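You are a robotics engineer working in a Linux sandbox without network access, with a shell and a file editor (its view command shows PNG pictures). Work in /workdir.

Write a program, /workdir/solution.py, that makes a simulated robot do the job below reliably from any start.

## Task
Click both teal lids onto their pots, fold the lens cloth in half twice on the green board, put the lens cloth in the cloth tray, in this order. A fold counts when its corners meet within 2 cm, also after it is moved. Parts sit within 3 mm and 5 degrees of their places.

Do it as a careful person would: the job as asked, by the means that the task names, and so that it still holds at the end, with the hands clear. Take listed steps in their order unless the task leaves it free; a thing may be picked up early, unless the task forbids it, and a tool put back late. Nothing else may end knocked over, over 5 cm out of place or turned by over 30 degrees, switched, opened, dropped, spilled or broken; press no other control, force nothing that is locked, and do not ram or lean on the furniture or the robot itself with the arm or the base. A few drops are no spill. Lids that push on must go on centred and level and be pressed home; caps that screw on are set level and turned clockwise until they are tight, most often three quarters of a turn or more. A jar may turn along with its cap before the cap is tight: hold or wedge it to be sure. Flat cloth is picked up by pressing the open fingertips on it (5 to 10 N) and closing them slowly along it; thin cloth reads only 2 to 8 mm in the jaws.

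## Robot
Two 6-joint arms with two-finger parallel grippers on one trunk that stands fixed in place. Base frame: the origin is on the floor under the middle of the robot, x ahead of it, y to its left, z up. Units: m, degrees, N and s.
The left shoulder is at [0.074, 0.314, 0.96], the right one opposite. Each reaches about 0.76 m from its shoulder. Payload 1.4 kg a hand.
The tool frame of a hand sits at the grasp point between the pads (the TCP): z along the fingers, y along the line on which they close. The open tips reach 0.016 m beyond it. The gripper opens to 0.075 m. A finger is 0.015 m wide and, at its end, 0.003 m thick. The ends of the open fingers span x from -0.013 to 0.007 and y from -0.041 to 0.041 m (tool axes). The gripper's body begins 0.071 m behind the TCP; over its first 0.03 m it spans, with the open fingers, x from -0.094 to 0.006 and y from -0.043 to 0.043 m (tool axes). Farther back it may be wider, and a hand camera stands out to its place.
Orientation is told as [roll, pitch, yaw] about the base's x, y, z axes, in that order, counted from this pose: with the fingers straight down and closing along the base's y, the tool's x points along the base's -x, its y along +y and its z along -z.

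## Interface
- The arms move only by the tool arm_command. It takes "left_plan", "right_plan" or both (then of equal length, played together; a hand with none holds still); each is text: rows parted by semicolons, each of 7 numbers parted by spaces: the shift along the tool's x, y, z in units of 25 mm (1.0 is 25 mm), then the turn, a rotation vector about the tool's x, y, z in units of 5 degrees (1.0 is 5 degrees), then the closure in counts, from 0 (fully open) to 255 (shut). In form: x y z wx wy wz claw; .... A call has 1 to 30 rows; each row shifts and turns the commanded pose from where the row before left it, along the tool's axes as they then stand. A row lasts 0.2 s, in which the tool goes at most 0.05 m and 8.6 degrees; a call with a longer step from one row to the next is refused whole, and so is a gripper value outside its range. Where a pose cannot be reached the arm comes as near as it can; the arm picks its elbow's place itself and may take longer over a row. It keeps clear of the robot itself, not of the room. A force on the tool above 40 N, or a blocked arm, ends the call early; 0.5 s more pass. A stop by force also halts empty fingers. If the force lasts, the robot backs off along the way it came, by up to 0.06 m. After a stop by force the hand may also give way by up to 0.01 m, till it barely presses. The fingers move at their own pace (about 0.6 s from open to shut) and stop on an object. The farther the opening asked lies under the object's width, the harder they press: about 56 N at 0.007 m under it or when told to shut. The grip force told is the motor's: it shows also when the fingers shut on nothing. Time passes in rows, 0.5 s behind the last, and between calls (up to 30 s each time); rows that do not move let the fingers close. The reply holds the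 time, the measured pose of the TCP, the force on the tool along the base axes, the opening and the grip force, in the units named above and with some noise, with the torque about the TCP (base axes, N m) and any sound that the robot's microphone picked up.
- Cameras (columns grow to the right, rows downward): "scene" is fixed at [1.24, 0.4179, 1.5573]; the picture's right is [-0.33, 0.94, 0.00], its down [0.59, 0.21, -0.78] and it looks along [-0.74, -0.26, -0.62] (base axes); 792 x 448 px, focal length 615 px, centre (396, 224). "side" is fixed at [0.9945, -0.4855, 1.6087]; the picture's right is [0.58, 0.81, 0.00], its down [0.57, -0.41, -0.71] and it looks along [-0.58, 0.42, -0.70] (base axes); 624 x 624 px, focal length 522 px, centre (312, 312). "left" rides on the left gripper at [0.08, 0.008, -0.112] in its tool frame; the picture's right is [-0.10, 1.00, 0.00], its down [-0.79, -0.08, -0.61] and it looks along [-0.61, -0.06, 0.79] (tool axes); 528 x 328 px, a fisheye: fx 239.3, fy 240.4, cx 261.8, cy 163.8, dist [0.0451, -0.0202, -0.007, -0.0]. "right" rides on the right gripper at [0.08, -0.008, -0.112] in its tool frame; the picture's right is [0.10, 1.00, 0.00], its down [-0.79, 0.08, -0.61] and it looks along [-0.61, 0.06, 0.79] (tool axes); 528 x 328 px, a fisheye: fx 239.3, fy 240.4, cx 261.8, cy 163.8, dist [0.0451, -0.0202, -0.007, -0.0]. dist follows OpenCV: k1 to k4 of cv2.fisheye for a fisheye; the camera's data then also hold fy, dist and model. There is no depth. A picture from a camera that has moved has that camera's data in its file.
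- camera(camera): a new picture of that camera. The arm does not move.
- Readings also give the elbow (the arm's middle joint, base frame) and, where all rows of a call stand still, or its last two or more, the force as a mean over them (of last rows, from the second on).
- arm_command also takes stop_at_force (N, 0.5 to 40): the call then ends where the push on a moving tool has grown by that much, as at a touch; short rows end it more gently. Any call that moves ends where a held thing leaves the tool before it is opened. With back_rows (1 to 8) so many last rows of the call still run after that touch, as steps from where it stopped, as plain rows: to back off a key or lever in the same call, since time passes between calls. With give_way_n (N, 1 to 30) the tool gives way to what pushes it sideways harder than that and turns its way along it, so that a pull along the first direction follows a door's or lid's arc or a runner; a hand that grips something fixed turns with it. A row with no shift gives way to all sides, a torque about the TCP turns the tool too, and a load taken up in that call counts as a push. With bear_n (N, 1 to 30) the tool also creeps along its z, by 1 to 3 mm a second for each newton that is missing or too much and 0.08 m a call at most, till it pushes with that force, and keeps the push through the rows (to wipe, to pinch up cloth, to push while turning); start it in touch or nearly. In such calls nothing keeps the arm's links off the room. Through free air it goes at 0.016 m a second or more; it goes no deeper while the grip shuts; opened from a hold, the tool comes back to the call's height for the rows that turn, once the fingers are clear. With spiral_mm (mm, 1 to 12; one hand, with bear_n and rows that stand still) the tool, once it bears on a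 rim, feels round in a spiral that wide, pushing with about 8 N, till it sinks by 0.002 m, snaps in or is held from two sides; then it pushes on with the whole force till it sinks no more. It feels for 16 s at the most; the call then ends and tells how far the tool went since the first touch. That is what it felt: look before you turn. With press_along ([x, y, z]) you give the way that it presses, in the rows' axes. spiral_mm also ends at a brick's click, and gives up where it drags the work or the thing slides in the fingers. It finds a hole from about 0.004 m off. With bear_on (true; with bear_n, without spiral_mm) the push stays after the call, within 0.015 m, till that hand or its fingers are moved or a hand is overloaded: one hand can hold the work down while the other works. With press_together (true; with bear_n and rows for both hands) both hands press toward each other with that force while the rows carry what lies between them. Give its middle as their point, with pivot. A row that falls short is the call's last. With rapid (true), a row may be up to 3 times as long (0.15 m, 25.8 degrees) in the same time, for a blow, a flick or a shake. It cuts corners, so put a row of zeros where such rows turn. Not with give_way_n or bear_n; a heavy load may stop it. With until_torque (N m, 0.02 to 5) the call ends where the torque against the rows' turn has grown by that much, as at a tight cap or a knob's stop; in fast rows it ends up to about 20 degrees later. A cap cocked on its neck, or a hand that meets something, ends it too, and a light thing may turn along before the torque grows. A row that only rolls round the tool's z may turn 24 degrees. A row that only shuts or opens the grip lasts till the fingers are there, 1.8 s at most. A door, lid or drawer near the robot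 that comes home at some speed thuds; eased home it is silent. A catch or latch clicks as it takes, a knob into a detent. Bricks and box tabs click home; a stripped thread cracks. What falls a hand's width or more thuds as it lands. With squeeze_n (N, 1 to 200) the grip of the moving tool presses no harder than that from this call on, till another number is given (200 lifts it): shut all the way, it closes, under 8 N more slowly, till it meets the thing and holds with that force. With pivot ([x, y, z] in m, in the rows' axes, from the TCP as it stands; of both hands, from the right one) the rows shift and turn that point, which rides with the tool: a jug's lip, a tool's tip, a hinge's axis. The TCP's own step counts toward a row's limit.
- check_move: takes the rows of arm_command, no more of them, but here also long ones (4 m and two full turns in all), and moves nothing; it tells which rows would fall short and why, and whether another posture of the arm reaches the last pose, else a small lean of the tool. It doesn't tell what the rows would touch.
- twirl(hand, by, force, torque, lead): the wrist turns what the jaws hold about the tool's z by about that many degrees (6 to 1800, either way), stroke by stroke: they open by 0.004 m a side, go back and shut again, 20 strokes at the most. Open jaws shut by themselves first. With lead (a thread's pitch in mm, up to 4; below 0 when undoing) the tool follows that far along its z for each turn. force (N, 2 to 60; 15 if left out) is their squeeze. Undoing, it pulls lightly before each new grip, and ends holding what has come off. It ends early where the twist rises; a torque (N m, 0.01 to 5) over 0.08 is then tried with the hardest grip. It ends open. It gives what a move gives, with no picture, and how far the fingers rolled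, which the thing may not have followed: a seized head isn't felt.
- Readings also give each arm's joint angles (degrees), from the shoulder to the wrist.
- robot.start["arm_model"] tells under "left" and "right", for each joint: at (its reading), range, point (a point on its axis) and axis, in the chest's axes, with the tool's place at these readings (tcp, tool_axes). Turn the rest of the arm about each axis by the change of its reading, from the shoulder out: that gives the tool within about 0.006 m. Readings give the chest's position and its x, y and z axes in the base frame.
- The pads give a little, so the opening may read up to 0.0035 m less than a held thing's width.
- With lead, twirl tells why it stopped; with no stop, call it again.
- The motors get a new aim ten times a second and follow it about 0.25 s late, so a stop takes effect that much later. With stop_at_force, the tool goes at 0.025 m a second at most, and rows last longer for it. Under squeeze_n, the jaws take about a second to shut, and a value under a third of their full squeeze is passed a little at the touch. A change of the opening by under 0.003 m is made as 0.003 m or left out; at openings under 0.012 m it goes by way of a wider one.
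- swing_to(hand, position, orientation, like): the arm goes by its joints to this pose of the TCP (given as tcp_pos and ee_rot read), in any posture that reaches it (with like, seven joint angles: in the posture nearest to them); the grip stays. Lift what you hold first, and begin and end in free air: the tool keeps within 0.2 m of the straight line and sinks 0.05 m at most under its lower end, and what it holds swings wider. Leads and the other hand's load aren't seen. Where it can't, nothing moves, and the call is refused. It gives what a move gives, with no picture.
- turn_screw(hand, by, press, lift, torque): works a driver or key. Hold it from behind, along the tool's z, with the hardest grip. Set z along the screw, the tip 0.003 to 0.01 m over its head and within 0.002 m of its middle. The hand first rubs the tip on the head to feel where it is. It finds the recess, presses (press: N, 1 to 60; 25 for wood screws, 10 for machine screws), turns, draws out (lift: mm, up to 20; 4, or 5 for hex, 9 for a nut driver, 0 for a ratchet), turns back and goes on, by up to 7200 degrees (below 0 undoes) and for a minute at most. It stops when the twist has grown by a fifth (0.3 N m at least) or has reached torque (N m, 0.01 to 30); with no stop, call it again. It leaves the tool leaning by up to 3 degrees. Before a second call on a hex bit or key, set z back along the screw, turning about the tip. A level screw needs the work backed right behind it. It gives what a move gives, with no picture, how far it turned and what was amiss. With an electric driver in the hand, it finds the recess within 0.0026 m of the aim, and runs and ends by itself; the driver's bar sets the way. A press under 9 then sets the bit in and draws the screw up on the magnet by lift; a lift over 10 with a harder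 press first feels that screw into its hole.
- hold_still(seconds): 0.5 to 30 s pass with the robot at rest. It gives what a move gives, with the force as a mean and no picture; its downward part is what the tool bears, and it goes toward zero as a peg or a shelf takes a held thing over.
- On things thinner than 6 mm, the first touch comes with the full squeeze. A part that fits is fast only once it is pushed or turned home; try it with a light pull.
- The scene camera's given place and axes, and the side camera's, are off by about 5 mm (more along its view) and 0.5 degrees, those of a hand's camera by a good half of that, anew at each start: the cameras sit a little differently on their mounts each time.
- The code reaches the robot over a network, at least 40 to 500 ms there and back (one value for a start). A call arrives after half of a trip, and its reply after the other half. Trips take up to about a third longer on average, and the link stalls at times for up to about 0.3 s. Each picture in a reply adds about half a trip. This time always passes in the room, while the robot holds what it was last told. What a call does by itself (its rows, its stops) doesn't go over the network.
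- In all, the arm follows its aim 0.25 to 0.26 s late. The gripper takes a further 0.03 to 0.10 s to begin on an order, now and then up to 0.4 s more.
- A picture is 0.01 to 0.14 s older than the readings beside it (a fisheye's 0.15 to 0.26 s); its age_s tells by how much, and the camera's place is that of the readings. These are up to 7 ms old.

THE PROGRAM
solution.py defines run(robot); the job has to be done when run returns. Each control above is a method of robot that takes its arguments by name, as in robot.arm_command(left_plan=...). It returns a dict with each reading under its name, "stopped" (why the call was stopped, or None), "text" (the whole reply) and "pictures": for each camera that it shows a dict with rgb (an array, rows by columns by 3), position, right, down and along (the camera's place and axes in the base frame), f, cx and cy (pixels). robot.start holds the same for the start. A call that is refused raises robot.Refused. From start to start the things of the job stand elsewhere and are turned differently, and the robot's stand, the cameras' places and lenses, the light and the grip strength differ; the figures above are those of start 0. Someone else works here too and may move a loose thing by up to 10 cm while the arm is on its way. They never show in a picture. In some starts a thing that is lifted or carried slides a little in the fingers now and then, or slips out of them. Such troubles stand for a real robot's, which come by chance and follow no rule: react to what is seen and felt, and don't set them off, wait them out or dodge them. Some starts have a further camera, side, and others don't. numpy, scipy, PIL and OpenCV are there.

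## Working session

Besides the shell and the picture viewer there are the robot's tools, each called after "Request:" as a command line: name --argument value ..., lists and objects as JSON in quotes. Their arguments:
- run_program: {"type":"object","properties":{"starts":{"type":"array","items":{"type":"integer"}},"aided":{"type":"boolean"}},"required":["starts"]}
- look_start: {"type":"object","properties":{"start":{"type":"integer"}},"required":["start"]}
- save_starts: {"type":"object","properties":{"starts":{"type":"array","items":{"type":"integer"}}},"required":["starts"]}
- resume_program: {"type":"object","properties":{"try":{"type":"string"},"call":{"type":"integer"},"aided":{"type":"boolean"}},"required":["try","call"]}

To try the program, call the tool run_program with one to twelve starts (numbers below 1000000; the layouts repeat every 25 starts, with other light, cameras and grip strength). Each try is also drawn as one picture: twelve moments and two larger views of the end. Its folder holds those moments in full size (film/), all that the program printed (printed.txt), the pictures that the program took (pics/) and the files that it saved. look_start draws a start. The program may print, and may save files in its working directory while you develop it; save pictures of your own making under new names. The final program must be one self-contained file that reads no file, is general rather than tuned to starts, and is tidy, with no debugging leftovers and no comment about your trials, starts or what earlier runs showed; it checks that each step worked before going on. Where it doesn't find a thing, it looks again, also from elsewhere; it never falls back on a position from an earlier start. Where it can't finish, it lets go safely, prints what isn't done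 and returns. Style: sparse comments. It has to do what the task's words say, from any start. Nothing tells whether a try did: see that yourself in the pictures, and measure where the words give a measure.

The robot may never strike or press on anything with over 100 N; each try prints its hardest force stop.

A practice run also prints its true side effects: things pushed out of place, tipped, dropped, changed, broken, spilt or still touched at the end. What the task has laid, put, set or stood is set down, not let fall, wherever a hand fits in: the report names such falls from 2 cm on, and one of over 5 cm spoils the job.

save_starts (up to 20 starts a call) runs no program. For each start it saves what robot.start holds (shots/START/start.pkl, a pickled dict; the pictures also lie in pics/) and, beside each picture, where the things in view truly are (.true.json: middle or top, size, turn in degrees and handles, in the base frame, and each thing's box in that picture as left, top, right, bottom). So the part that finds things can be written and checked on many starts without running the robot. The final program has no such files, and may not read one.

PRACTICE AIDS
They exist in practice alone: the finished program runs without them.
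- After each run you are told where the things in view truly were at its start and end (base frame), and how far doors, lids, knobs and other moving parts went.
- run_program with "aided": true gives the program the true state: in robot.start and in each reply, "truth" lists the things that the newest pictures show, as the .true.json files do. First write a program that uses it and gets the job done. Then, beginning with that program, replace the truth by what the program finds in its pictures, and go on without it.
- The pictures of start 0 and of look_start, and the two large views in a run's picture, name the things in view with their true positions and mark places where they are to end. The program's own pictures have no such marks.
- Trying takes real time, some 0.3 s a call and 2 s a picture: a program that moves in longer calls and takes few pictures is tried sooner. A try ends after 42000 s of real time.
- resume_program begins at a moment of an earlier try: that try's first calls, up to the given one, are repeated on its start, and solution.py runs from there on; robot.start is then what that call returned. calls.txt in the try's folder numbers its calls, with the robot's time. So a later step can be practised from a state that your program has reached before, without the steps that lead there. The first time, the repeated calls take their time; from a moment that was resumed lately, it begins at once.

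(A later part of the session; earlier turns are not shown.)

```bash
cd /workdir/dev; cat src/f_cloth.py | head -520
```

```text
# ---------------------------------------------------------------- handling the cloth

RIGHT_PLACES = [(0.45, -0.35), (0.5, -0.1), (0.42, -0.55), (0.62, -0.35)]


def leaning(hand, p, yaw, tilt=0.0, roll=0.0):
    """Pose with the fingertips at p and about these angles, leaning outward no more than reach asks."""
    out = heading(hand, p)
    R = rot_z(np.clip(wrap(yaw - out), -100, 100)) @ rot_x(-roll) @ aim(0, tilt)
    poses = [with_tip_at(p, rot_z(out) @ rot_y(-lean) @ R) for lean in np.r_[0:100:2.5, 0:-40:-2.5]]
    return max(poses, key=lambda pose: min(leeway(hand, *pose), 4))


def touching(p, R):
    """Pose in which the lowest edge of the fingers' ends lies at p."""
    return p - R @ (TIP + vec(np.clip(-R[2, 0] * 0.07, -0.01, 0.01), 0, 0)), R


def rolled(p, yaw, roll, tilt):
    """Pose of the left hand with the fingers leaning right of that yaw by roll, or by more if reach asks."""
    poses = [with_tip_at(p, rot_z(yaw) @ rot_x(-lean) @ aim(0, tilt)) for lean in np.arange(roll, 61, 2.5)]
    return max(poses, key=lambda pose: min(leeway("left", *pose), 3))


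def least_tilt(hand, xy, yaw, most):
    for tilt in np.arange(0, most + 1, 2.5):
        if all(leeway(hand, *touching(at(xy, z), aim(yaw, tilt))) > 1 for z in (TABLE_Z, BOARD_Z + 0.03)):
            return tilt
    return np.inf


class Handling:
    """Pinches, carries and lays the cloth. A hand's pull is the bearing along which the cloth leaves it."""

    ROLL, TILT = 40, 36

    def __init__(self, arms, board, pots=()):
        self.arms, self.board, self.pots = arms, board, pots
        self.attempt, self.chance = 0, np.random.default_rng(0)
        self.held = {}  # For each hand that holds, its yaw less its pull.
        self.slants = {}  # For a hand that has to keep out of the other's way, its tilt and roll.
        self.shape = self.view = None

    def see(self, hand=None, near=None, level=None):
        """The outline in the scene camera's picture, and in one that a free hand takes from above."""
        arms = self.arms
        maps = [cloth_map(arms.look("scene"), self.board, level)]
        if hand:
            near = Shape(maps).middle if near is None else near
            arms.reach({hand: (*overhead(arms, hand, at(near, BOARD_Z), 0.35), 0.06)})
            self.view = arms.look(hand)
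            maps.append(cloth_map(self.view, self.board, level))
        self.shape = Shape(maps)
        return self.shape

    def locate(self):
        for hand, places in (("right", RIGHT_PLACES), ("left", LEFT_PLACES)):
            for view in views(self.arms, hand, places):
                with suppress(Trouble):
                    return Shape([cloth_map(view, self.board)]).middle
            self.arms.park(hand)
        raise Trouble("the cloth could not be found")

    def see_again(self, hand):
        return Shape([cloth_map(self.arms.look(hand), self.board)], self.shape)

    def spot(self, x, y, height):
        return at(self.board.place((x, y)), BOARD_Z + height)

    def holds(self, hand):
        return self.arms.width(hand) > 0.0005

    def check(self, stopped=None):
        if stopped or not all(self.holds(hand) for hand in self.held):
            raise Trouble(stopped or "the cloth is not in the fingers")

    def shut(self, hands, force):
        """Press the open fingertips on the cloth and close them slowly."""
        arms = self.arms
        for rows in (5, 1, 1):
            arms.press({hand: -force * UP for hand in hands}, pace=2)
            if not arms.grip({hand: 0.0 for hand in hands}, rows, squeeze_n=200):
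                break
            arms.opening.update({hand: arms.width(hand) for hand in hands})
        arms.relax(*hands)

    def footing(self, shape, xy, yaw, width, margin):
        """The nearest place where both open fingertips come down on cloth and on one level."""
        steps = np.mgrid[-8:9, -8:9].reshape(2, -1).T * 0.004
        for step in steps[np.argsort(norm(steps))]:
            toes = xy + step + np.outer((-1, 1), toward(yaw + 90)) * (width / 2 - 0.003)
            beyond = self.board.beyond(toes)
            if shape.depth(toes).min() > margin and (beyond.max() < -0.005 or beyond.min() > 0.008):
                return xy + step
        raise Trouble("the cloth is not where it was")

    def level_grip(self, hand, xy, ridges, turn=0.0):
        """Place, yaw and tilt for level jaws that pinch up a ridge along one of these bearings and can then turn."""
        out = heading(hand, xy)
        yaws = np.add.outer(ridges, np.arange(-180, 180, 7.5))
        costs = (2 * np.abs(wrap(yaws - np.c_[ridges], 180)) + np.maximum(np.abs(wrap(yaws + turn - out)) - 90, 0)
                 + np.abs(wrap(yaws - out)) / 20 + 5 * np.c_[:len(ridges)])
        grips = ((xy, wrap(yaw), least_tilt(hand, xy, yaw, most))
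                 for most in (40, 55) for yaw in yaws.ravel()[np.argsort(costs.ravel())])
        for grip in islice((grip for grip in grips if grip[2] < np.inf), 12):
            if self.arms.fits({hand: [touching(at(xy, BOARD_Z), aim(*grip[1:]))]}):
                return grip
        return None

    def hover(self, grips, width):
        self.check(self.arms.reach({hand: (*leaning(hand, at(xy, BOARD_Z + 0.08), yaw, tilt), width)
                                    for hand, (xy, yaw, tilt) in grips.items()}))

    def above(self, grips, rise):
        return {hand: touching(at(xy, self.board.height(xy) + rise), aim(yaw, tilt))
                for hand, (xy, yaw, tilt) in grips.items()}

    def rise_to(self, grips, rise, **options):
        return self.arms.move({hand: [pose] for hand, pose in self.above(grips, rise).items()}, **options)

    def alight(self, grips):
        self.check(self.rise_to(grips, 0.018, step=0.03, rest=1))
        self.arms.settle(self.above(grips, 0.015), 0.0015, 2)
        self.rise_to(grips, 0.003, step=0.008)

    def nip(self, grips, force):
        """Come down on the cloth, pinch up a ridge and lift it a little."""
        self.alight(grips)
        before = {h: mm(self.arms.pose(h)[0] - self.above(grips, 0)[h][0]) for h in grips}  # DEBUG
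        self.shut(grips, force)
        offs = {h: mm(self.arms.pose(h)[0] - self.above(grips, 0)[h][0]) for h in grips}  # DEBUG
        self.rise_to(grips, 0.025, step=0.012, rest=1)
        for h in grips: log(self, 'pinch', h[0], 'yaw', round(grips[h][1]), 'tilt', grips[h][2], 'off', before[h], offs[h], 'w', self.arms.width(h))  # DEBUG

    def sighted(self, hand, grip, mark, width, margin=0.002, trust=1.0):
        """The grip, put right by where the hovering hand sees the corner that it goes by."""
        shape, (xy, yaw, tilt) = self.see_again(hand), grip
        shift = min((tip.place - mark for tip in shape.tips()), key=norm, default=np.ones(2))
        if width > 0.04: log(self, 'shift', hand[0], mm(shift))  # DEBUG
        return self.footing(shape, xy + trust * shift * (norm(shift) < 0.03), yaw, width, margin), yaw, tilt

    def pinch(self, hand, grip, mark, pull, width=0.04):
        """A light press takes the top layer alone; each further try presses harder, and a little farther in."""
        if not grip:
            raise Trouble("the cloth is out of reach")
        xy, yaw, tilt = grip
        for force, margin, nudge, thickest in ((3.5, 0.002, 0, 0.005), (6, 0.005, 0.005, 0.005),
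                                               (8.5, 0.009, -0.005, 0.02), (10.5, 0.013, 0, 0.02)):
            self.hover({hand: grip}, width)
            self.nip({hand: self.sighted(hand, (xy + nudge * toward(yaw + 90), yaw, tilt), mark, width, margin)}, force)
            # A thick bunch holds worse than a plain ridge.
            if 0.0009 < self.arms.width(hand) < thickest:
                self.held[hand] = yaw - pull
                return
            self.arms.grip({hand: width}, 2)
        raise Trouble("the cloth would not be pinched up")

    def take_ridge(self, grips, pulls, width):
        """Pinch up one ridge, which runs from hand to hand."""
        for force in (7, 9, 11):
            free = {hand: grip for hand, grip in grips.items() if hand not in self.held}
            self.nip(free, force)
            self.held.update({hand: grips[hand][1] - pulls[hand] for hand in free if self.holds(hand)})
            if len(self.held) == 2:
                self.slants = {hand: (grip[2], 0) for hand, grip in grips.items()}
                return
            self.arms.grip({hand: width for hand in free if hand not in self.held}, 2)
        raise Trouble("the cloth would not be pinched up")

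    def pull(self, hand):
        return bearing(self.arms.aimed(hand)[1][:, 1]) - 90 - self.held[hand]

    def pose(self, hand, p, pull):
        return leaning(hand, p, pull + self.held[hand], *self.slants.get(hand, ()))

    def let_go(self, *hands, back=(0, 0), width=0.03):
        """Open, draw the fingers back and up out of the cloth, and park."""
        arms = self.arms
        arms.grip({hand: width for hand in hands}, 3)
        arms.move({hand: [(*self.pose(hand, arms.tip(hand) + at(back, rise), self.pull(hand)), opening)
                          for rise, opening in ((0.015, width), (0.04, 0.045), (0.08, 0.045))]
                   for hand in hands}, step=0.025)
        for hand in hands:
            del self.held[hand]
            self.slants.pop(hand, None)
        arms.park(*hands)

    def drape(self, hand, turn=0.0, aside=0.0):
        """Hang the cloth from one hand and draw it out to the right over the board."""
        arms, depth, length = self.arms, np.clip(0.47 - self.board.centre[0], -0.09, -0.06), 0.43
        first = np.clip(0.14 - 0.5 * self.board.centre[1], 0.14, 0.23) + aside
        last = first - length - 0.05 if hand == "right" else -0.12
        here, yaw = arms.tip(hand), self.pull(hand) + self.held[hand]
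        start = self.spot(depth, first, length + 0.06)
        arms.go(hand, *(leaning(hand, at(here + (start - here) * t, max(z, here[2])), yaw)
                        for t, z in ((0, 0.88), (0.15, 1.05), (0.4, start[2]))), step=0.03)
        yaw = np.clip(wrap(self.board.yaw + 90 + self.held[hand] + turn), -45, 70 if hand == "right" else 20)
        arms.swing({hand: leaning(hand, start, yaw)}, rest=3)
        path = [self.spot(depth, first + y * (last - first), 0.02 + z * length)
                for y, z in ((0, 1), (0.15, 0.88), (0.4, 0.7), (0.6, 0.48), (0.8, 0.25), (1, 0))]
        return arms.go(hand, *(leaning(hand, p, yaw) for p in path), step=0.03, rest=1)

    def set_down(self):
        """Lay whatever is still held on the board, and clear the hands."""
        arms = self.arms
        self.held = {hand: self.held.get(hand, 0.0) for hand in HANDS if arms.opening[hand] == 0 and self.holds(hand)}
        for hand in HANDS:
            if hand not in self.held:
                p, R = arms.aimed(hand)
                arms.go(hand, (p, R, 0.03), (at(p, max(p[2], 0.87)), R, 0.06))
                self.slants.pop(hand, None)
                arms.park(hand)
        if len(self.held) == 2:
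            self.let_go("left")
        for hand in list(self.held):
            tip = arms.tip(hand)
            # Cloth that lies mostly at the table's edge would slide off it.
            if (tip[2] > BOARD_Z + 0.03 or self.board.local(tip)[1] > BOARD_HALF[1] + 0.01
                    or self.board.local(self.shape.middle)[0] < -0.085):
                self.drape(hand)
                self.free_corner = -90
            arms.go(hand, self.pose(hand, at(arms.tip(hand), BOARD_Z + 0.015), self.pull(hand)), step=0.02)
            self.let_go(hand)

    def poses(self, path, span):
        """path holds the places midway between the hands, and the bearings from the right one to the left."""
        return {hand: [self.pose(hand, p + sense * at(toward(line), 0) * span / 2, line + 90 + 90 * sense) for p, line in path]
                for hand, sense in zip(HANDS, (1, -1))}

    def carry_both(self, path, span, rest=0):
        self.check(self.arms.move(self.poses(path, span), step=0.03, rest=rest))

    def lift(self, length, span, depth, aside):
        middle, way, yaw = self.middle(), bearing(self.arms.tip("left") - self.arms.tip("right")), self.board.yaw + 90
        self.carry_both([(middle + 0.25 * length * UP, way), (middle + 0.75 * length * UP, way + 0.3 * wrap(yaw - way)),
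                         (self.spot(depth, aside, length + 0.04), yaw)], span)

    def stretch(self):
        """Draw the hands apart till the taut cloth holds them back; that opens folds that its weight does not."""
        arms, first, asked = self.arms, self.span(), 0.0
        apart = at(toward(self.board.yaw + 90), 0) / 2
        spans = [mm(first)]  # DEBUG
        while first + asked - self.span() < 0.02 and self.span() < 0.385:
            self.check(arms.shift({"left": 0.016 * apart, "right": -0.016 * apart}))
            asked += 0.016
            spans.append(mm(self.span()))  # DEBUG
        back = first + asked - self.span() - 0.004
        log(self, 'stretch', spans)  # DEBUG
        span = self.span()
        self.check(arms.shift({"left": -back * apart, "right": back * apart}))
        return span

    def lay(self, length, end, span, aside):
        """Trail the hanging cloth over the board toward the robot, till the hands are at that depth."""
        far, yaw = min(end + 1.3 * (length + 0.03), 0.17), self.board.yaw + 90
        self.carry_both([(self.spot(far, aside, length + 0.03), yaw)], span, rest=3)
        self.carry_both([(self.spot(far + (end - far) * part, aside, height), yaw)
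                         for part, height in np.linspace((0.08, length), (1, 0.01), 5)], span, rest=1)

    def middle(self):
        return (self.arms.tip("left") + self.arms.tip("right")) / 2

    def span(self):
        return norm(self.arms.tip("left") - self.arms.tip("right"))

    def pat(self, box, sides, insets, level=BOARD_Z):
        """Press down a box's far corners, each hand the one on the side given; left alone they stand up."""
        arms = self.arms

        def poses(inset, rise):
            spots = {hand: at(box.place((box.half - inset) * (1, side)), level + rise) for hand, side in sides.items()}
            return {hand: (*touching(p, leaning(hand, p, heading(hand, p))[1]), 0.014) for hand, p in spots.items()}

        self.check(arms.reach(poses(insets[0], 0.1)))
        for inset in insets:
            arms.move({hand: [poses(inset, 0.04)[hand], poses(inset, 0.004)[hand]] for hand in sides}, step=0.015, rest=1)
            arms.settle(poses(inset, 0.002), 0.001, 1)
            arms.press({hand: -3 * UP for hand in sides})
            log(self, 'pat', [mm(arms.pose(h)[0] - poses(inset, 0)[h][0]) for h in sides])  # DEBUG
            arms.relax(*sides)
            arms.move({hand: [pose] for hand, pose in poses(inset, 0.05).items()}, step=0.017)
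        arms.park(*sides)

    def gapes(self, hand, box, level):
        """Look closely into the four stacked corners, for one that stands up or lies short of the others."""
        arms, corner = self.arms, box.place(box.half * (1, -1))
        beside = corner + 0.04 * toward(box.yaw + 45)
        high, low = (leaning(hand, at(beside, BOARD_Z + rise), min(box.yaw + 110, heading(hand, beside) + 95), 20)
                     for rise in (0.12, 0.04))
        self.check(arms.reach({hand: (*high, 0.012)}) or arms.go(hand, low, step=0.02))
        excess, step = corner_faults(arms.look(hand), corner, level, box.yaw + 135)
        log(self, 'closeup', mm(excess), round(step, 2))  # DEBUG
        arms.go(hand, high)
        arms.park(hand)
        return excess > 0.0115 or step > 0.15

    def take_faces(self, x, thickest):
        """Bring one finger under what juts over the board's left edge, and close the other on top of it."""
        arms, hand, width = self.arms, "left", 0.045
        x = min([x] + [pot[0] - 0.06 for pot in self.board.local(np.array(self.pots)) if pot[1] < 0.32])

        def pose(out, z, opening=width):
            p = at(self.board.place((x, BOARD_HALF[1] + out)), TABLE_Z + z)
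            R = rolled(p, self.board.yaw, self.ROLL, self.TILT)[1]
            return (*touching(p - R[:, 1] * opening / 2, R), opening)

        self.check(arms.swing({hand: pose(0.028, 0.11)}) or arms.go(hand, pose(0.028, 0.02), rest=1))
        arms.settle({hand: pose(0.028, 0.015)}, 0.001, 2)
        arms.go(hand, pose(0.028, 0.003), step=0.006)
        arms.press({hand: -2 * UP})
        z = (arms.pose(hand)[0] - pose(0.028, 0)[0])[2] + 0.001
        arms.relax(hand)
        for z in z + vec(0, 0.002, 0.004):
            if z < 0.012 and not arms.go(hand, pose(0.028, z), pose(0.001, z), step=0.008, rest=1, stop_at_force=12):
                break
        else:
            raise Trouble("the way under the cloth is barred")
        arms.settle({hand: pose(0, z)}, 0.001, 2, stop_at_force=12)
        off = mm(arms.pose(hand)[0] - pose(0, z)[0]); arms.look(hand)  # DEBUG
        arms.go(hand, pose(0, z + 0.013), pose(-0.005, z + 0.016, 0.6 * width), pose(-0.008, z + 0.017, 0.012),
                pose(-0.008, z + 0.017, 0), step=0.005, rest=3)
        arms.grip({hand: 0.0}, squeeze_n=200)
        log(self, 'faces z', mm(z), off, 'w', arms.width(hand)); arms.look(hand)  # DEBUG
        if 0.0013 < arms.width(hand) < thickest:
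            self.held[hand] = 0.0
            return True
        arms.grip({hand: 0.02}, 3)
        arms.go(hand, pose(0.03, z + 0.015, 0.03), pose(0.03, 0.11), step=0.012)
        arms.park(hand)
        return False


class Cloth(Handling):
    """Spreads the cloth, folds it twice and lays it in the tray; what goes wrong is begun anew."""

    NEAREST_X, OVERHANG, PATS = 0.335, 0.012, (0.038, 0.024, 0.013)
    free_corner = None  # The way, on the board, in which a corner is known to lie on top.

    def run(self, tries=24):
        for self.attempt in range(tries):
            near = self.locate()
            try:
                self.halve(self.spread(near))
                self.quarter()
                again('board')  # DEBUG
                self.put_away()
                again('tray')  # DEBUG
                return
            except Trouble as trouble:
                note(self, 'SLIP', trouble)  # DEBUG
                print(f"Beginning the cloth anew: {trouble}.")
                self.set_down()
                if self.arms.robot.t > LIMIT: return  # DEBUG
        raise Trouble("the cloth would not fold neatly")

    # ------------------------------------------------------------ spreading

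    def corner_grip(self, hand, tip):
        """A ridge along one of its edges leaves a corner smooth."""
        sense, pull = 1 if hand == "left" else -1, self.pull_at(hand, tip)
        return self.level_grip(hand, tip.place + 0.033 * tip.inward, bearing(tip.inward) + vec(45, -45) * sense,
                               self.board.yaw - 90 * sense - pull)

    def pull_at(self, hand, tip):
        return bearing(self.arms.tip(OTHER[hand])[:2] - tip.place if self.held else tip.inward)

    def pinch_corner(self, hand, tip, grip=None):
        pull, other = self.pull_at(hand, tip), OTHER[hand]
        self.pinch(hand, grip or self.corner_grip(hand, tip), tip.place, pull)
        if other in self.held:
            self.held[other] += self.pull(other) - (pull + 180)

    def trail(self):
        """Draw the cloth out from the right hand, and take the corner that trails with the left."""
        arms, aside = self.arms, 0.0
        for turn, least in ((0, 62), (-45, 40), (-90, 40)):
            self.check(self.drape("right", turn, aside))
            tip = self.see("left", self.board.place((-0.06, 0.04))).farthest(self.board.yaw + 90)
            note(self, 'trail', tipinfo(self, tip, 'right'))  # DEBUG
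            place = tip.place + 0.033 * tip.inward
            if tip.angle > least and norm(place - arms.tip("right")[:2]) > 0.22 and self.board.local(place)[0] > -0.145:
                grip = self.corner_grip("left", tip)
                if grip:
                    return self.pinch_corner("left", tip, grip)
                aside = min(aside + 0.06, 0.1)
            arms.park("left")
        raise Trouble("no corner came out")

    def next_corner(self):
        """Take a corner that hung low, and so lies far, with the right hand, while the left keeps its hold."""
        way = toward(self.board.yaw - 25)
        for tip in sorted(self.shape.tips(), key=lambda tip: abs(tip.angle - 90) / 1000 - tip.place @ way):
            gap = tip.place + 0.033 * tip.inward - self.arms.tip("left")[:2]
            if norm(gap) > 0.19 and gap[1] < -0.02 and self.board.local(tip.place)[0] > -0.12:
                grip = self.corner_grip("right", tip)
                if grip:
                    note(self, 'triangle', tipinfo(self, tip, 'left'))  # DEBUG
                    return self.pinch_corner("right", tip, grip)
        raise Trouble("no further corner is in reach")

    def first_tip(self, hand, near):
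        """The corner known to lie free, else a square one near the robot; a new try may begin elsewhere."""
        def cost(tip):
            place = tip.place + 0.033 * tip.inward
            return (norm(tip.place) + max(abs(tip.angle - 90) - 15, 0) / 100 + self.chance.uniform(0, 0.2) * bool(self.attempt)
                    + 10 * max(-0.16 - self.board.local(place)[0], 0) * bool(self.attempt)
                    + 10 * max(norm(place - BASE[hand][:2]) - 0.58, 0) + sum(norm(place - pot) < 0.08 for pot in self.pots))

        shape, way, self.free_corner = self.see(hand, near), self.free_corner, None
        return shape.farthest(self.board.yaw + way) if way else min(shape.tips() + [shape.farthest(180)], key=cost)

    def sides(self):
        """For each hand the far corner, a place just within the side's middle and the way in, if the cloth lies open."""
        shape, sides = self.shape, {}
        note(self, 'flat', 'area', round(shape.area / SIDE ** 2, 2), *[tipinfo(self, shape.farthest(self.board.yaw + k)) for k in (45, -45)])  # DEBUG
        for hand, sense in zip(HANDS, (1, -1)):
            tip = shape.farthest(self.board.yaw + sense * 45)
            side, end = (fit_line(shape.along(tip.index, sense * np.linspace(*run, 30))) for run in ((0.03, 0.16), (-0.03, -0.09)))
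            corner = meeting(side, end)
            if shape.area > 0.6 * SIDE ** 2: log(self, 'corner', mm(norm(corner - tip.place)), round(side[1] @ end[1], 2))  # DEBUG
            if shape.area < 0.64 * SIDE ** 2 or norm(corner - tip.place) > 0.024 or abs(side[1] @ end[1]) > 0.3:
                return None
            inward = bearing(side[1]) + sense * 90
            sides[hand] = tip.place, corner + side[1] * SIDE / 2 + 0.023 * toward(inward), inward
        far, middle = (norm(sides["left"][k] - sides["right"][k]) for k in (0, 1))
        log(self, 'across', mm((far, middle + 0.046)))  # DEBUG
        length = norm(sides["left"][0] - self.arms.tip("left")[:2])
        return sides if abs(far - SIDE) < 0.024 and middle > 0.2 and length > 0.222 else None

    def spread(self, near):
        """Each hanging brings out a further corner, till the hands hold two that are neighbours."""
        if self.board.local(near)[1] > 0.15:
            self.arms.park("right")
            self.pinch_corner("left", self.first_tip("left", near))
            self.check(self.drape("left"))
            self.let_go("left")
            near, self.free_corner = self.locate(), -90
        self.arms.park("left")
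        tip = self.first_tip("right", near)
        note(self, 'first', tipinfo(self, tip))  # DEBUG
        self.pinch_corner("right", tip)
        self.trail()
        aside = np.clip(-0.09 - self.board.centre[1], -0.07, -0.01)
        for hop in range(4):
            self.lift(0.28, self.span(), 0, aside)
            span = self.stretch()
            diagonal = span > 0.33
            self.lay(*((0.21, -0.16, span, aside) if diagonal else (0.29, -0.175, span, 0)))
            self.let_go("right")
            self.see("right", self.board.place((0.02, -0.07)))
            self.arms.park("right")
            sides = self.sides()
            if sides:
                self.let_go("left")
                return sides
            if hop == 3 or hop and not diagonal:
                self.free_corner = -45
                raise Trouble("the cloth did not spread flat")
            self.next_corner()

    # ------------------------------------------------------------ folding

    def lane(self):
        """The depth at which the middle of the folded cloth passes in front of the pots' holder."""
        a, b = self.board.local(np.array(self.pots))
        return min((a + b)[0] / 2 - np.abs(unit(a - b)) @ (0.07, 0.03) - SIDE / 4 - 0.008, -0.075)

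    def halve(self, sides):
        """Hang the open cloth from the middles of its sides and lay it down doubled."""
        arms, board, width = self.arms, self.board, 0.043
        grips = {hand: self.level_grip(hand, place, [inward], wrap(board.yaw + 90 - inward, 180))
                 for hand, (_, place, inward) in sides.items()}
        self.free_corner = -45
        if not all(grips.values()):
            raise Trouble("the cloth's sides are out of reach")
        self.hover(grips, width)
        grips = {hand: self.sighted(hand, grips[hand], sides[hand][0], width, trust=0.4) for hand in HANDS}
        log(self, 'sides', sideinfo(self, grips))  # DEBUG
        self.take_ridge(grips, {hand: sides[hand][2] for hand in HANDS}, width)
        depth = max(self.NEAREST_X - board.centre[0], self.lane() - SIDE / 4 + 0.015, -0.175)
        span, aside = self.span() + 0.006, BOARD_HALF[1] + self.OVERHANG - SIDE / 2
        # Laid a second time, the lower layer is rid of the curl that the spreading left in it.
        for count in range(4):
            self.lift(0.14, span, depth + 0.11, aside)
            span = span if count else self.stretch() + 0.002
            self.lay(0.14, depth, span, aside)
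            box = Box(self.see(level=PILE_Z).rim, board.yaw)
            excess = board.local(box.centre)[1] + SIDE / 2 - BOARD_HALF[1] - self.OVERHANG
            note(self, 'layed', 'excess', mm(excess), boxinfo(self, box), stripinfo(self, box, box), reachinfo(self))  # DEBUG
            if count and abs(excess) < 0.004:
                break
            aside -= np.clip(excess, -0.015, 0.015)
        even = all(0.136 < self.breadth(hand) < 0.154 for hand in HANDS)
        self.let_go(*HANDS, back=-0.04 * toward(board.yaw), width=0.018)
        if not even:
            raise Trouble("the first fold is off the middle")
        self.pat(self.strip(), {"left": 1, "right": -1}, (vec(0.04, 0.04), vec(0.018, 0.024)))

    def breadth(self, hand):
        """How far the longer layer reaches from the fingers that hold the fold."""
        x, y = (self.board.local(self.shape.rim) - self.board.local(self.arms.tip(hand))).T
        edge = x[(np.abs(y + (0.025 if hand == "left" else -0.025)) < 0.015) & (x > 0.08)]
        return np.median(edge) if len(edge) else 0.0

    def strip(self):
        box = Box(self.see("left", level=PILE_Z).rim, self.board.yaw)
        note(self, 'half', boxinfo(self, box), 'jut', mm(self.jutting(box)[1]), stripinfo(self, box, box))  # DEBUG
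        if not box.is_like((SIDE / 2, SIDE), 0.014, 0.006) or not 0.004 < self.jutting(box)[1] < 0.024:
            raise Trouble("the first fold is uneven")
        return box

    def jutting(self, box):
        """Depth of the middle of a box's left end, and how far that juts over the board's edge."""
        x, y = self.board.local(box.place((0, box.half[1])))
        return x, y - BOARD_HALF[1]

    def quarter(self):
        """Take the doubled cloth's left end, draw it out till its middle juts over the edge, and turn it back."""
```

```bash
cd /workdir/dev; sed -n 520,620p src/f_cloth.py; cat src/h_run.py; cat src/dbg.py; ./x 'ld=Lids(arms,board); ld.run(); cl.pots=ld.pressed; arms.robot.say("lids",arms.robot.lids()); LIMIT=arms.robot.t+700; guarded(cl.run)'
```

```text
        """Take the doubled cloth's left end, draw it out till its middle juts over the edge, and turn it back."""
        arms, hand, board = self.arms, "left", self.board
        for inset in (0.05, 0.06, 0.04):
            box = self.strip()
            x = self.jutting(box)[0]
            if self.take_faces(x + box.half[0] - inset, 0.0035):
                break
        else:
            raise Trouble("the fingers did not get under the cloth")
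        half, (aside, reach) = box.half[1], box.local(arms.tip(hand))
        outward, lane = at(toward(board.yaw + 90), 0), min(self.lane(), x) + aside
        tip = self.spot(lane, BOARD_HALF[1] + 0.09, 0.018)
        self.check(arms.go(hand, rolled(self.spot(lane, BOARD_HALF[1] + 0.005, 0.02), board.yaw, self.ROLL, self.TILT), step=0.012))
        for part in (0.9, 1, 1):
            self.check(arms.go(hand, rolled(tip, board.yaw, self.ROLL, self.TILT), step=0.02, rest=1))
            arms.settle({hand: rolled(tip, board.yaw, self.ROLL, self.TILT)}, 0.002, 1)
            rim = self.see("right" if part == 1 else None, board.place((lane - aside, 0.1)), PILE_Z).rim
            box = Box(rim[board.local(rim)[:, 1] < BOARD_HALF[1] - 0.04], board.yaw)
            end = box.place((0, -box.half[1]))
            draw = BOARD_HALF[1] + self.OVERHANG + 0.002 - SIDE / 2 - board.local(end)[1]
            note(self, 'drawn', mm(board.local(end)), round(box.yaw - board.yaw), mm(2 * box.half[0]), mm(box.ragged), 'tip', mm(board.local(arms.tip(hand))))  # DEBUG
            if draw < 0.003 and part == 1:
                break
            tip = tip + part * max(draw, 0) * outward
        arms.park("right")
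        fold = Board(end + half * toward(box.yaw + 90), box.yaw)
        log(self, 'reaches', mm((aside, reach)), mm(fold.local(arms.tip(hand))), 'half', mm(half))  # DEBUG
        if norm(fold.local(arms.tip(hand)) - (aside, reach)) > 0.02:
            raise Trouble("the cloth was drawn out of shape")
        self.flip(fold, *fold.local(arms.tip(hand)) - (0, 0.001))
        box = self.packet(fold.place((0, -SIDE / 4)), 0.016, 0.009)
        arms.park(hand)
        self.pat(box, {"left" if box.place(box.half * (1, -1))[1] > 0 else "right": -1}, self.PATS)
        if self.gapes("right", box, PILE_Z):
            note(self, 'quarter', 'gapes')  # DEBUG
            raise Trouble("the corners do not meet")

    def packet(self, near, slack, ragged, level=PILE_Z):
        box = Box(self.see("left", near, level).rim, self.board.yaw)
        note(self, 'quarter' if level == PILE_Z else 'tray', boxinfo(self, box), 'jut', mm(self.jutting(box)[1]))  # DEBUG
        if not box.is_like(SIDE / 2, slack, ragged):
            raise Trouble("the folded cloth is not square")
        return box

    def flip(self, fold, aside, reach):
        arms, hand = self.arms, "left"
        path = [rolled(at(fold.place((aside, -y * reach)), BOARD_Z + z * reach), fold.yaw, roll, self.TILT) for y, z, roll in (
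            (-0.84, 0.27, 20), (-0.55, 0.45, -3), (-0.22, 0.7, -12), (0.08, 0.85, -15),
            (0.38, 0.8, -20), (0.63, 0.6, -22), (0.85, 0.35, -25), (1, 0.15, -25))]
        self.check(arms.go(hand, *path, step=0.02, rest=1))
        arms.settle({hand: path[-1]}, 0.002, 2)
        note(self, 'laid', 'off', mm(fold.local(arms.tip(hand)) - (aside, -reach)), 'reach', mm(reach), 'roll', round(np.degrees(np.arcsin(path[-1][1][2, 1]))) * -1, cams=('scene', hand))  # DEBUG
        p, R = arms.aimed(hand)
        arms.follow({hand: [(p - at(toward(fold.yaw + 90), -abs(R[2, 1])) * w / 2, R, w) for w in (0.01, 0.02, 0.03)]})
        del self.held[hand]
        arms.go(hand, (arms.aimed(hand)[0] - 0.04 * R[:, 2], R), rolled(arms.tip(hand) + 0.09 * UP, fold.yaw, 10, self.TILT), step=0.015)

    # ------------------------------------------------------------ putting away

    def take_packet(self):
        for aside in (-0.008, -0.018, 0.002):
            if self.take_faces(self.jutting(self.packet(self.shape.middle, 0.011, 0.0055))[0] + aside, 0.006):
                return
        raise Trouble("the fingers did not get under the cloth")

    def drag_in(self, tray):
        """Draw the cloth flat past the pots and over the rim; hung up, it would curl and fan out."""
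        arms, hand, board = self.arms, "left", self.board
        x = board.local(arms.tip(hand))[0]
        lane = min(x, self.lane() - 0.008)
        legs = [[(self.spot((x + lane) / 2, 0.19, 0.03), board.yaw + 15), (self.spot(lane, 0.23, 0.03), board.yaw + 10), (self.spot(lane, 0.3, 0.035), board.yaw)],
                [(at(tray.place((0, -0.12)), tray.floor + 0.05), tray.yaw), (at(tray.place((0, -0.04)), tray.floor + 0.045), tray.yaw)],
                [(at(tray.place((0, 0.04)), tray.floor + 0.035), tray.yaw), (at(tray.place((0, 0.075)), tray.floor + 0.025), tray.yaw)]]
        for leg, roll in zip(legs, (40, 40, 30)):
            self.check(arms.go(hand, *(rolled(p, yaw, roll, self.TILT) for p, yaw in leg), step=0.02, rest=1))
            arms.settle({hand: rolled(*leg[-1], roll, self.TILT)}, 0.003, 2)
        note(self, 'laid', mm(tray.local(arms.tip(hand))), cams=[hand])  # DEBUG
        arms.grip({hand: 0.02}, 3)
        del self.held[hand]
        p, R = arms.aimed(hand)
        out = p - 0.03 * R[:, 2], R
        clear = leaning(hand, out[0] + 0.1 * UP, tray.yaw)
        arms.go(hand, out, (*between(out, clear, 0.4), 0.05), (*clear, FULL_WIDTH), step=0.012)

    def put_away(self):
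        arms = self.arms
        tray = search(arms, "left", LEFT_PLACES[::-1], find_tray, "the cloth tray")
        self.take_packet()
        self.drag_in(tray)
        box = self.packet(tray.centre, 0.016, 0.007, tray.floor + 0.006)
        log(self, 'in tray', mm(tray.local(box.centre)), 'out', mm(tray.beyond(self.shape.rim).max()))  # DEBUG
        arms.park("left")
        if tray.beyond(box.place(box.rim)).max() > 0.005:
            raise Trouble("the cloth is not wholly in the tray")
        if self.gapes("left", box, tray.floor + 0.003):
            self.pat(box, {"left": -1}, self.PATS, tray.floor)
            if self.gapes("left", box, tray.floor + 0.003):
                raise Trouble("the corners came apart")


# ---------------------------------------------------------------- the job

def prepare(arms):
    """Find the board, and learn from its edge where the hands and the cameras truly are."""
    arms.park(*HANDS)
    board = search(arms, "right", RIGHT_PLACES[1::-1], rough_board, "the green board")
    for _ in range(3):
        board, agreed = calibrate(arms, board)
        if agreed:
            break
    return board


def run(robot):
    arms, work = Arms(robot), None
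    to_do = ["clicking both lids onto their pots", "folding the cloth twice and laying it in its tray"]
    try:
        board = prepare(arms)
        work = Lids(arms, board)
        work.run()
        print(f"Done: {to_do.pop(0)}.")
        work = Cloth(arms, board, work.pressed)
        work.run()
        print(f"Done: {to_do.pop(0)}.")
    except (Trouble, robot.Refused) as trouble:
        print(f"Stopped because {trouble}. Not done: {'; '.join(to_do)}.")
        with suppress(Trouble, robot.Refused):
            if work:
                work.set_down()
    with suppress(robot.Refused):
        arms.park(*HANDS)

import json as _json, pickle as _pickle, os as _os
LIMIT=520
AGAIN=[]
def again(where):
    if AGAIN and AGAIN[0]==where: AGAIN.pop(0); raise Trouble('again')
class Spy:
    """Development only: logs calls, keeps the truth and the pictures."""
    def __init__(s,robot):
        s.r=robot; s.start=robot.start; s.Refused=robot.Refused; s.n=0; s.f=open('log.jsonl','w'); s.g=open('notes.txt','w'); s.truth={}; s.keep(robot.start); s.t=robot.start.get('time',0); s.p=open('pics.pkl','wb')
    def keep(s,r):
        new={}
        for t in r.get('truth') or []:
            if 'centre' in t: new.setdefault(t['name'],[]).append(t)
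        s.truth.update(new)
    def say(s,*a): print(f'[{s.n}] t{round(s.t)}',*a,file=s.g,flush=True)
    def __getattr__(s,name):
        def f(**k):
            r=getattr(s.r,name)(**k); s.n+=1; s.keep(r); s.t=r.get('time',s.t)
            d={a:b for a,b in r.items() if a not in('pictures','text','truth')}; d['n']=s.n; d['call']=name
            d['args']={a:(b if not a.endswith('_plan') else b.count(';')+1) for a,b in k.items()}
            d['truth']=[t for n in('lens cloth','teal lid','lens pad holder','green board','cloth tray') for t in s.truth.get(n,[])]
            s.f.write(_json.dumps(d,default=lambda o:np.asarray(o).tolist())+'\n'); s.f.flush()
            return r
        return f
    def lids(s): return [(mm(l['centre']),l['tilt']) for l in s.truth.get('teal lid',[])]
_look=Arms.look
def _keeping(arms,name):
    v=_look(arms,name); spy=arms.robot; d=dict(v.__dict__); d['rgb']=cv2.imencode('.jpg',v.rgb[...,::-1],[cv2.IMWRITE_JPEG_QUALITY,97,cv2.IMWRITE_JPEG_SAMPLING_FACTOR,cv2.IMWRITE_JPEG_SAMPLING_FACTOR_444])[1]
    _pickle.dump((spy.n,name,d),spy.p); spy.p.flush(); return v
Arms.look=_keeping
def mm(v): return np.round(np.asarray(v)*1000).astype(int).tolist()
def cloth_truth(spy): return (spy.truth.get('lens cloth') or [None])[0]
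def say_hand(arms,h,t=''):
    r=arms.reply; arms.robot.say(t,h,'tip',mm(arms.tip(h)),'F',r.get(h+'_mean force',r[h+'_force']),'w',r[h+'_width'],r['stopped'] or '')
def log(cl,*a): cl.arms.robot.say('  ',*a)
def tipinfo(cl,tip,hand=None):
    c=cloth_truth(cl.arms.robot); s=f'tip{mm(cl.board.local(tip.place))} a{round(tip.angle)} runs{mm(tip.runs)}'
    if c: d=norm(true_corners(cl)[:,:2]-cl.board.local(tip.place)); s+=f' c{d.argmin()}:{mm(d.min())}'
    return s+(f' dist{mm(norm(tip.place-cl.arms.tip(hand)[:2]))}' if hand else '')
def boxinfo(cl,b): return f'box{mm(2*b.half)} at{mm(cl.board.local(b.centre))} yaw{b.yaw-cl.board.yaw:.0f} rag{mm(b.ragged)} wx{mm([b.span(0,k) for k in(.6,-.6)])} wy{mm([b.span(1,k) for k in(.6,-.6)])}'
def true_corners(cl):
    spy=cl.arms.robot; P=np.array(cloth_truth(spy)['own_corners']); t=(spy.truth.get('green board') or [None])[0]; B=Board(t['centre'][:2],cl.board.yaw) if t else cl.board
    return np.c_[B.local(P),P[:,2]-BOARD_Z]
def note(cl,t,*more,cams=('scene',)):
    a=cl.arms; spy=a.robot
    if t in('hung','hang','laid','primed','SLIP','straddle','scoop'):
        for c in cams: a.look(c)
    c=cloth_truth(spy); x=''
    if c:
        P=true_corners(cl); k=np.argsort(P[:,1]); x=f"{mm(P[:,:2])}"
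        if t in('quarter','tray','hang','laid','scoop'): Q=P[getattr(cl,'order',[0,1,2,3])]; x=f'GAP {mm(norm(P[:,None]-P[None]).max())} rel {mm((Q-Q.mean(0)))}'.replace(' ','').replace('GAP','GAP ').replace('rel',' rel')
        if t in('half','layed'): x=''
        if t=='hung': x=str(mm(P[getattr(cl,'order',[0,1,2,3])])).replace(' ','')
        x+=f" open {c['lies_open']} top {mm(c['top_z']-BOARD_Z)}"
    spy.say(t,*more,x,*[f'{h[0]}:w{a.width(h)}' for h in cl.held])
def closeups(cl,b,hands=('right',)):
    a=cl.arms
    a.park('left')
    a.reach({h:(*leaning(h,at(b.place((b.half+(.03,-.03))*(1,k)),BOARD_Z+.045),b.yaw-115*k,25),.075) for h,k in zip(HANDS,(1,-1)) if h in hands})
    for h in hands: a.look(h)
    log(cl,'closeup'); a.park('right')
def reachinfo(cl):
    rim=cl.board.local(cl.shape.rim); out=[]
    for h in HANDS:
        t=cl.board.local(cl.arms.tip(h)); r=rim[(np.abs(rim[:,1]-t[1])<.015)&(rim[:,0]>t[0]+.08),0]; out.append(np.median(r)-t[0] if len(r) else 0)
    return 'D'+str(mm(out)).replace(' ','')
def save_cal(arms,board,key):
    _os.makedirs('/workdir/dev/cal',exist_ok=True)
    _pickle.dump(({h:(m.errors,m.mount) for h,m in arms.models.items()},arms.fixed_poses,board.centre,board.yaw),open(f'/workdir/dev/cal/{key}.pkl','wb'))
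def run_key(): return _os.path.basename(_os.getcwd()).split('start')[1].split('_')[0]
def load_cal(robot):
    sh=_pickle.load(open(f'/workdir/shots/{run_key()}/start.pkl','rb'))
    keep=robot.start; robot.start=sh; arms=Arms(robot); robot.start=keep
    if 'left_tcp_pos' not in keep: keep=robot.hold_still(seconds=0.5)
    arms.reply=keep; arms.asked={h:arms.reading(h) for h in HANDS}; arms.opening={h:(0.0 if keep[h+'_finger_force']>3 else min(FULL_WIDTH,arms.width(h))) for h in HANDS}
    m,arms.fixed_poses,c,y=_pickle.load(open(f'/workdir/dev/cal/{run_key()}.pkl','rb'))
    for h in HANDS: arms.models[h].errors,arms.models[h].mount=m[h]
    return arms,Board(c,y)
def begin(robot):
    spy=Spy(robot)
    if _os.path.exists(f'/workdir/dev/cal/{run_key()}.pkl'):
        arms,board=load_cal(spy)
        if spy.start.get('time',1)==0: arms.park(*HANDS)
    else:
        arms=Arms(spy); board=rough_board(arms.look('scene')); arms.park(*HANDS); board,ok=calibrate(arms,board); spy.say('calibrated',ok); save_cal(arms,board,run_key())
    _pickle.dump((board.centre,board.yaw),open('board.pkl','wb'))
    return arms,board
def guarded(f):
    import traceback
    try: f()
    except Exception: open('notes.txt','a').write('[0] t0 CRASH '+' | '.join(l.strip() for l in traceback.format_exc().splitlines()[::-1] if '^' not in l and '~' not in l)[:400]+'\n')
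def corners_now(cl):
    if not cloth_truth(cl.arms.robot): return ''
    cl.arms.look('scene'); return str(mm(true_corners(cl))).replace(' ','')
def stripinfo(cl,box,strip):
    c=cloth_truth(cl.arms.robot)
    if not c: return ''
    P=np.array(c['own_corners']); L=np.c_[box.local(P),P[:,2]][getattr(cl,'order',[0,1,2,3])]
    return (f'STAG {[mm(L[1]-L[0]),mm(L[2]-L[3])]}'+(f' miss{mm(strip.local(box.centre))}' if strip is not box else '')).replace(', ',',')
def reheld(cl):
    cl.held={h:0. for h in HANDS if cl.arms.opening[h]==0 and cl.holds(h)}
    cl.arms.look('scene'); t=cl.arms.robot.truth.get('teal lid',[]); cl.pots=[vec(*l['centre'][:2]) for l in t]
def sideinfo(cl,grips):
    c=cloth_truth(cl.arms.robot)
    if not c: return ''
    P=true_corners(cl)[:,:2]; a=int(np.argmax(P@toward(45))); b=int(np.argmax(P@toward(-45))); d=1 if (b-a)%4==3 else -1
    cl.order=[(a+d*k)%4 for k in range(4)]; P=cl.board.place(P)
    return str([mm(Board(xy,yaw+90).local(P[k])) for (xy,yaw,tilt),k in zip(grips.values(),(a,b))]).replace(' ','')+f' order{cl.order}'
built
```

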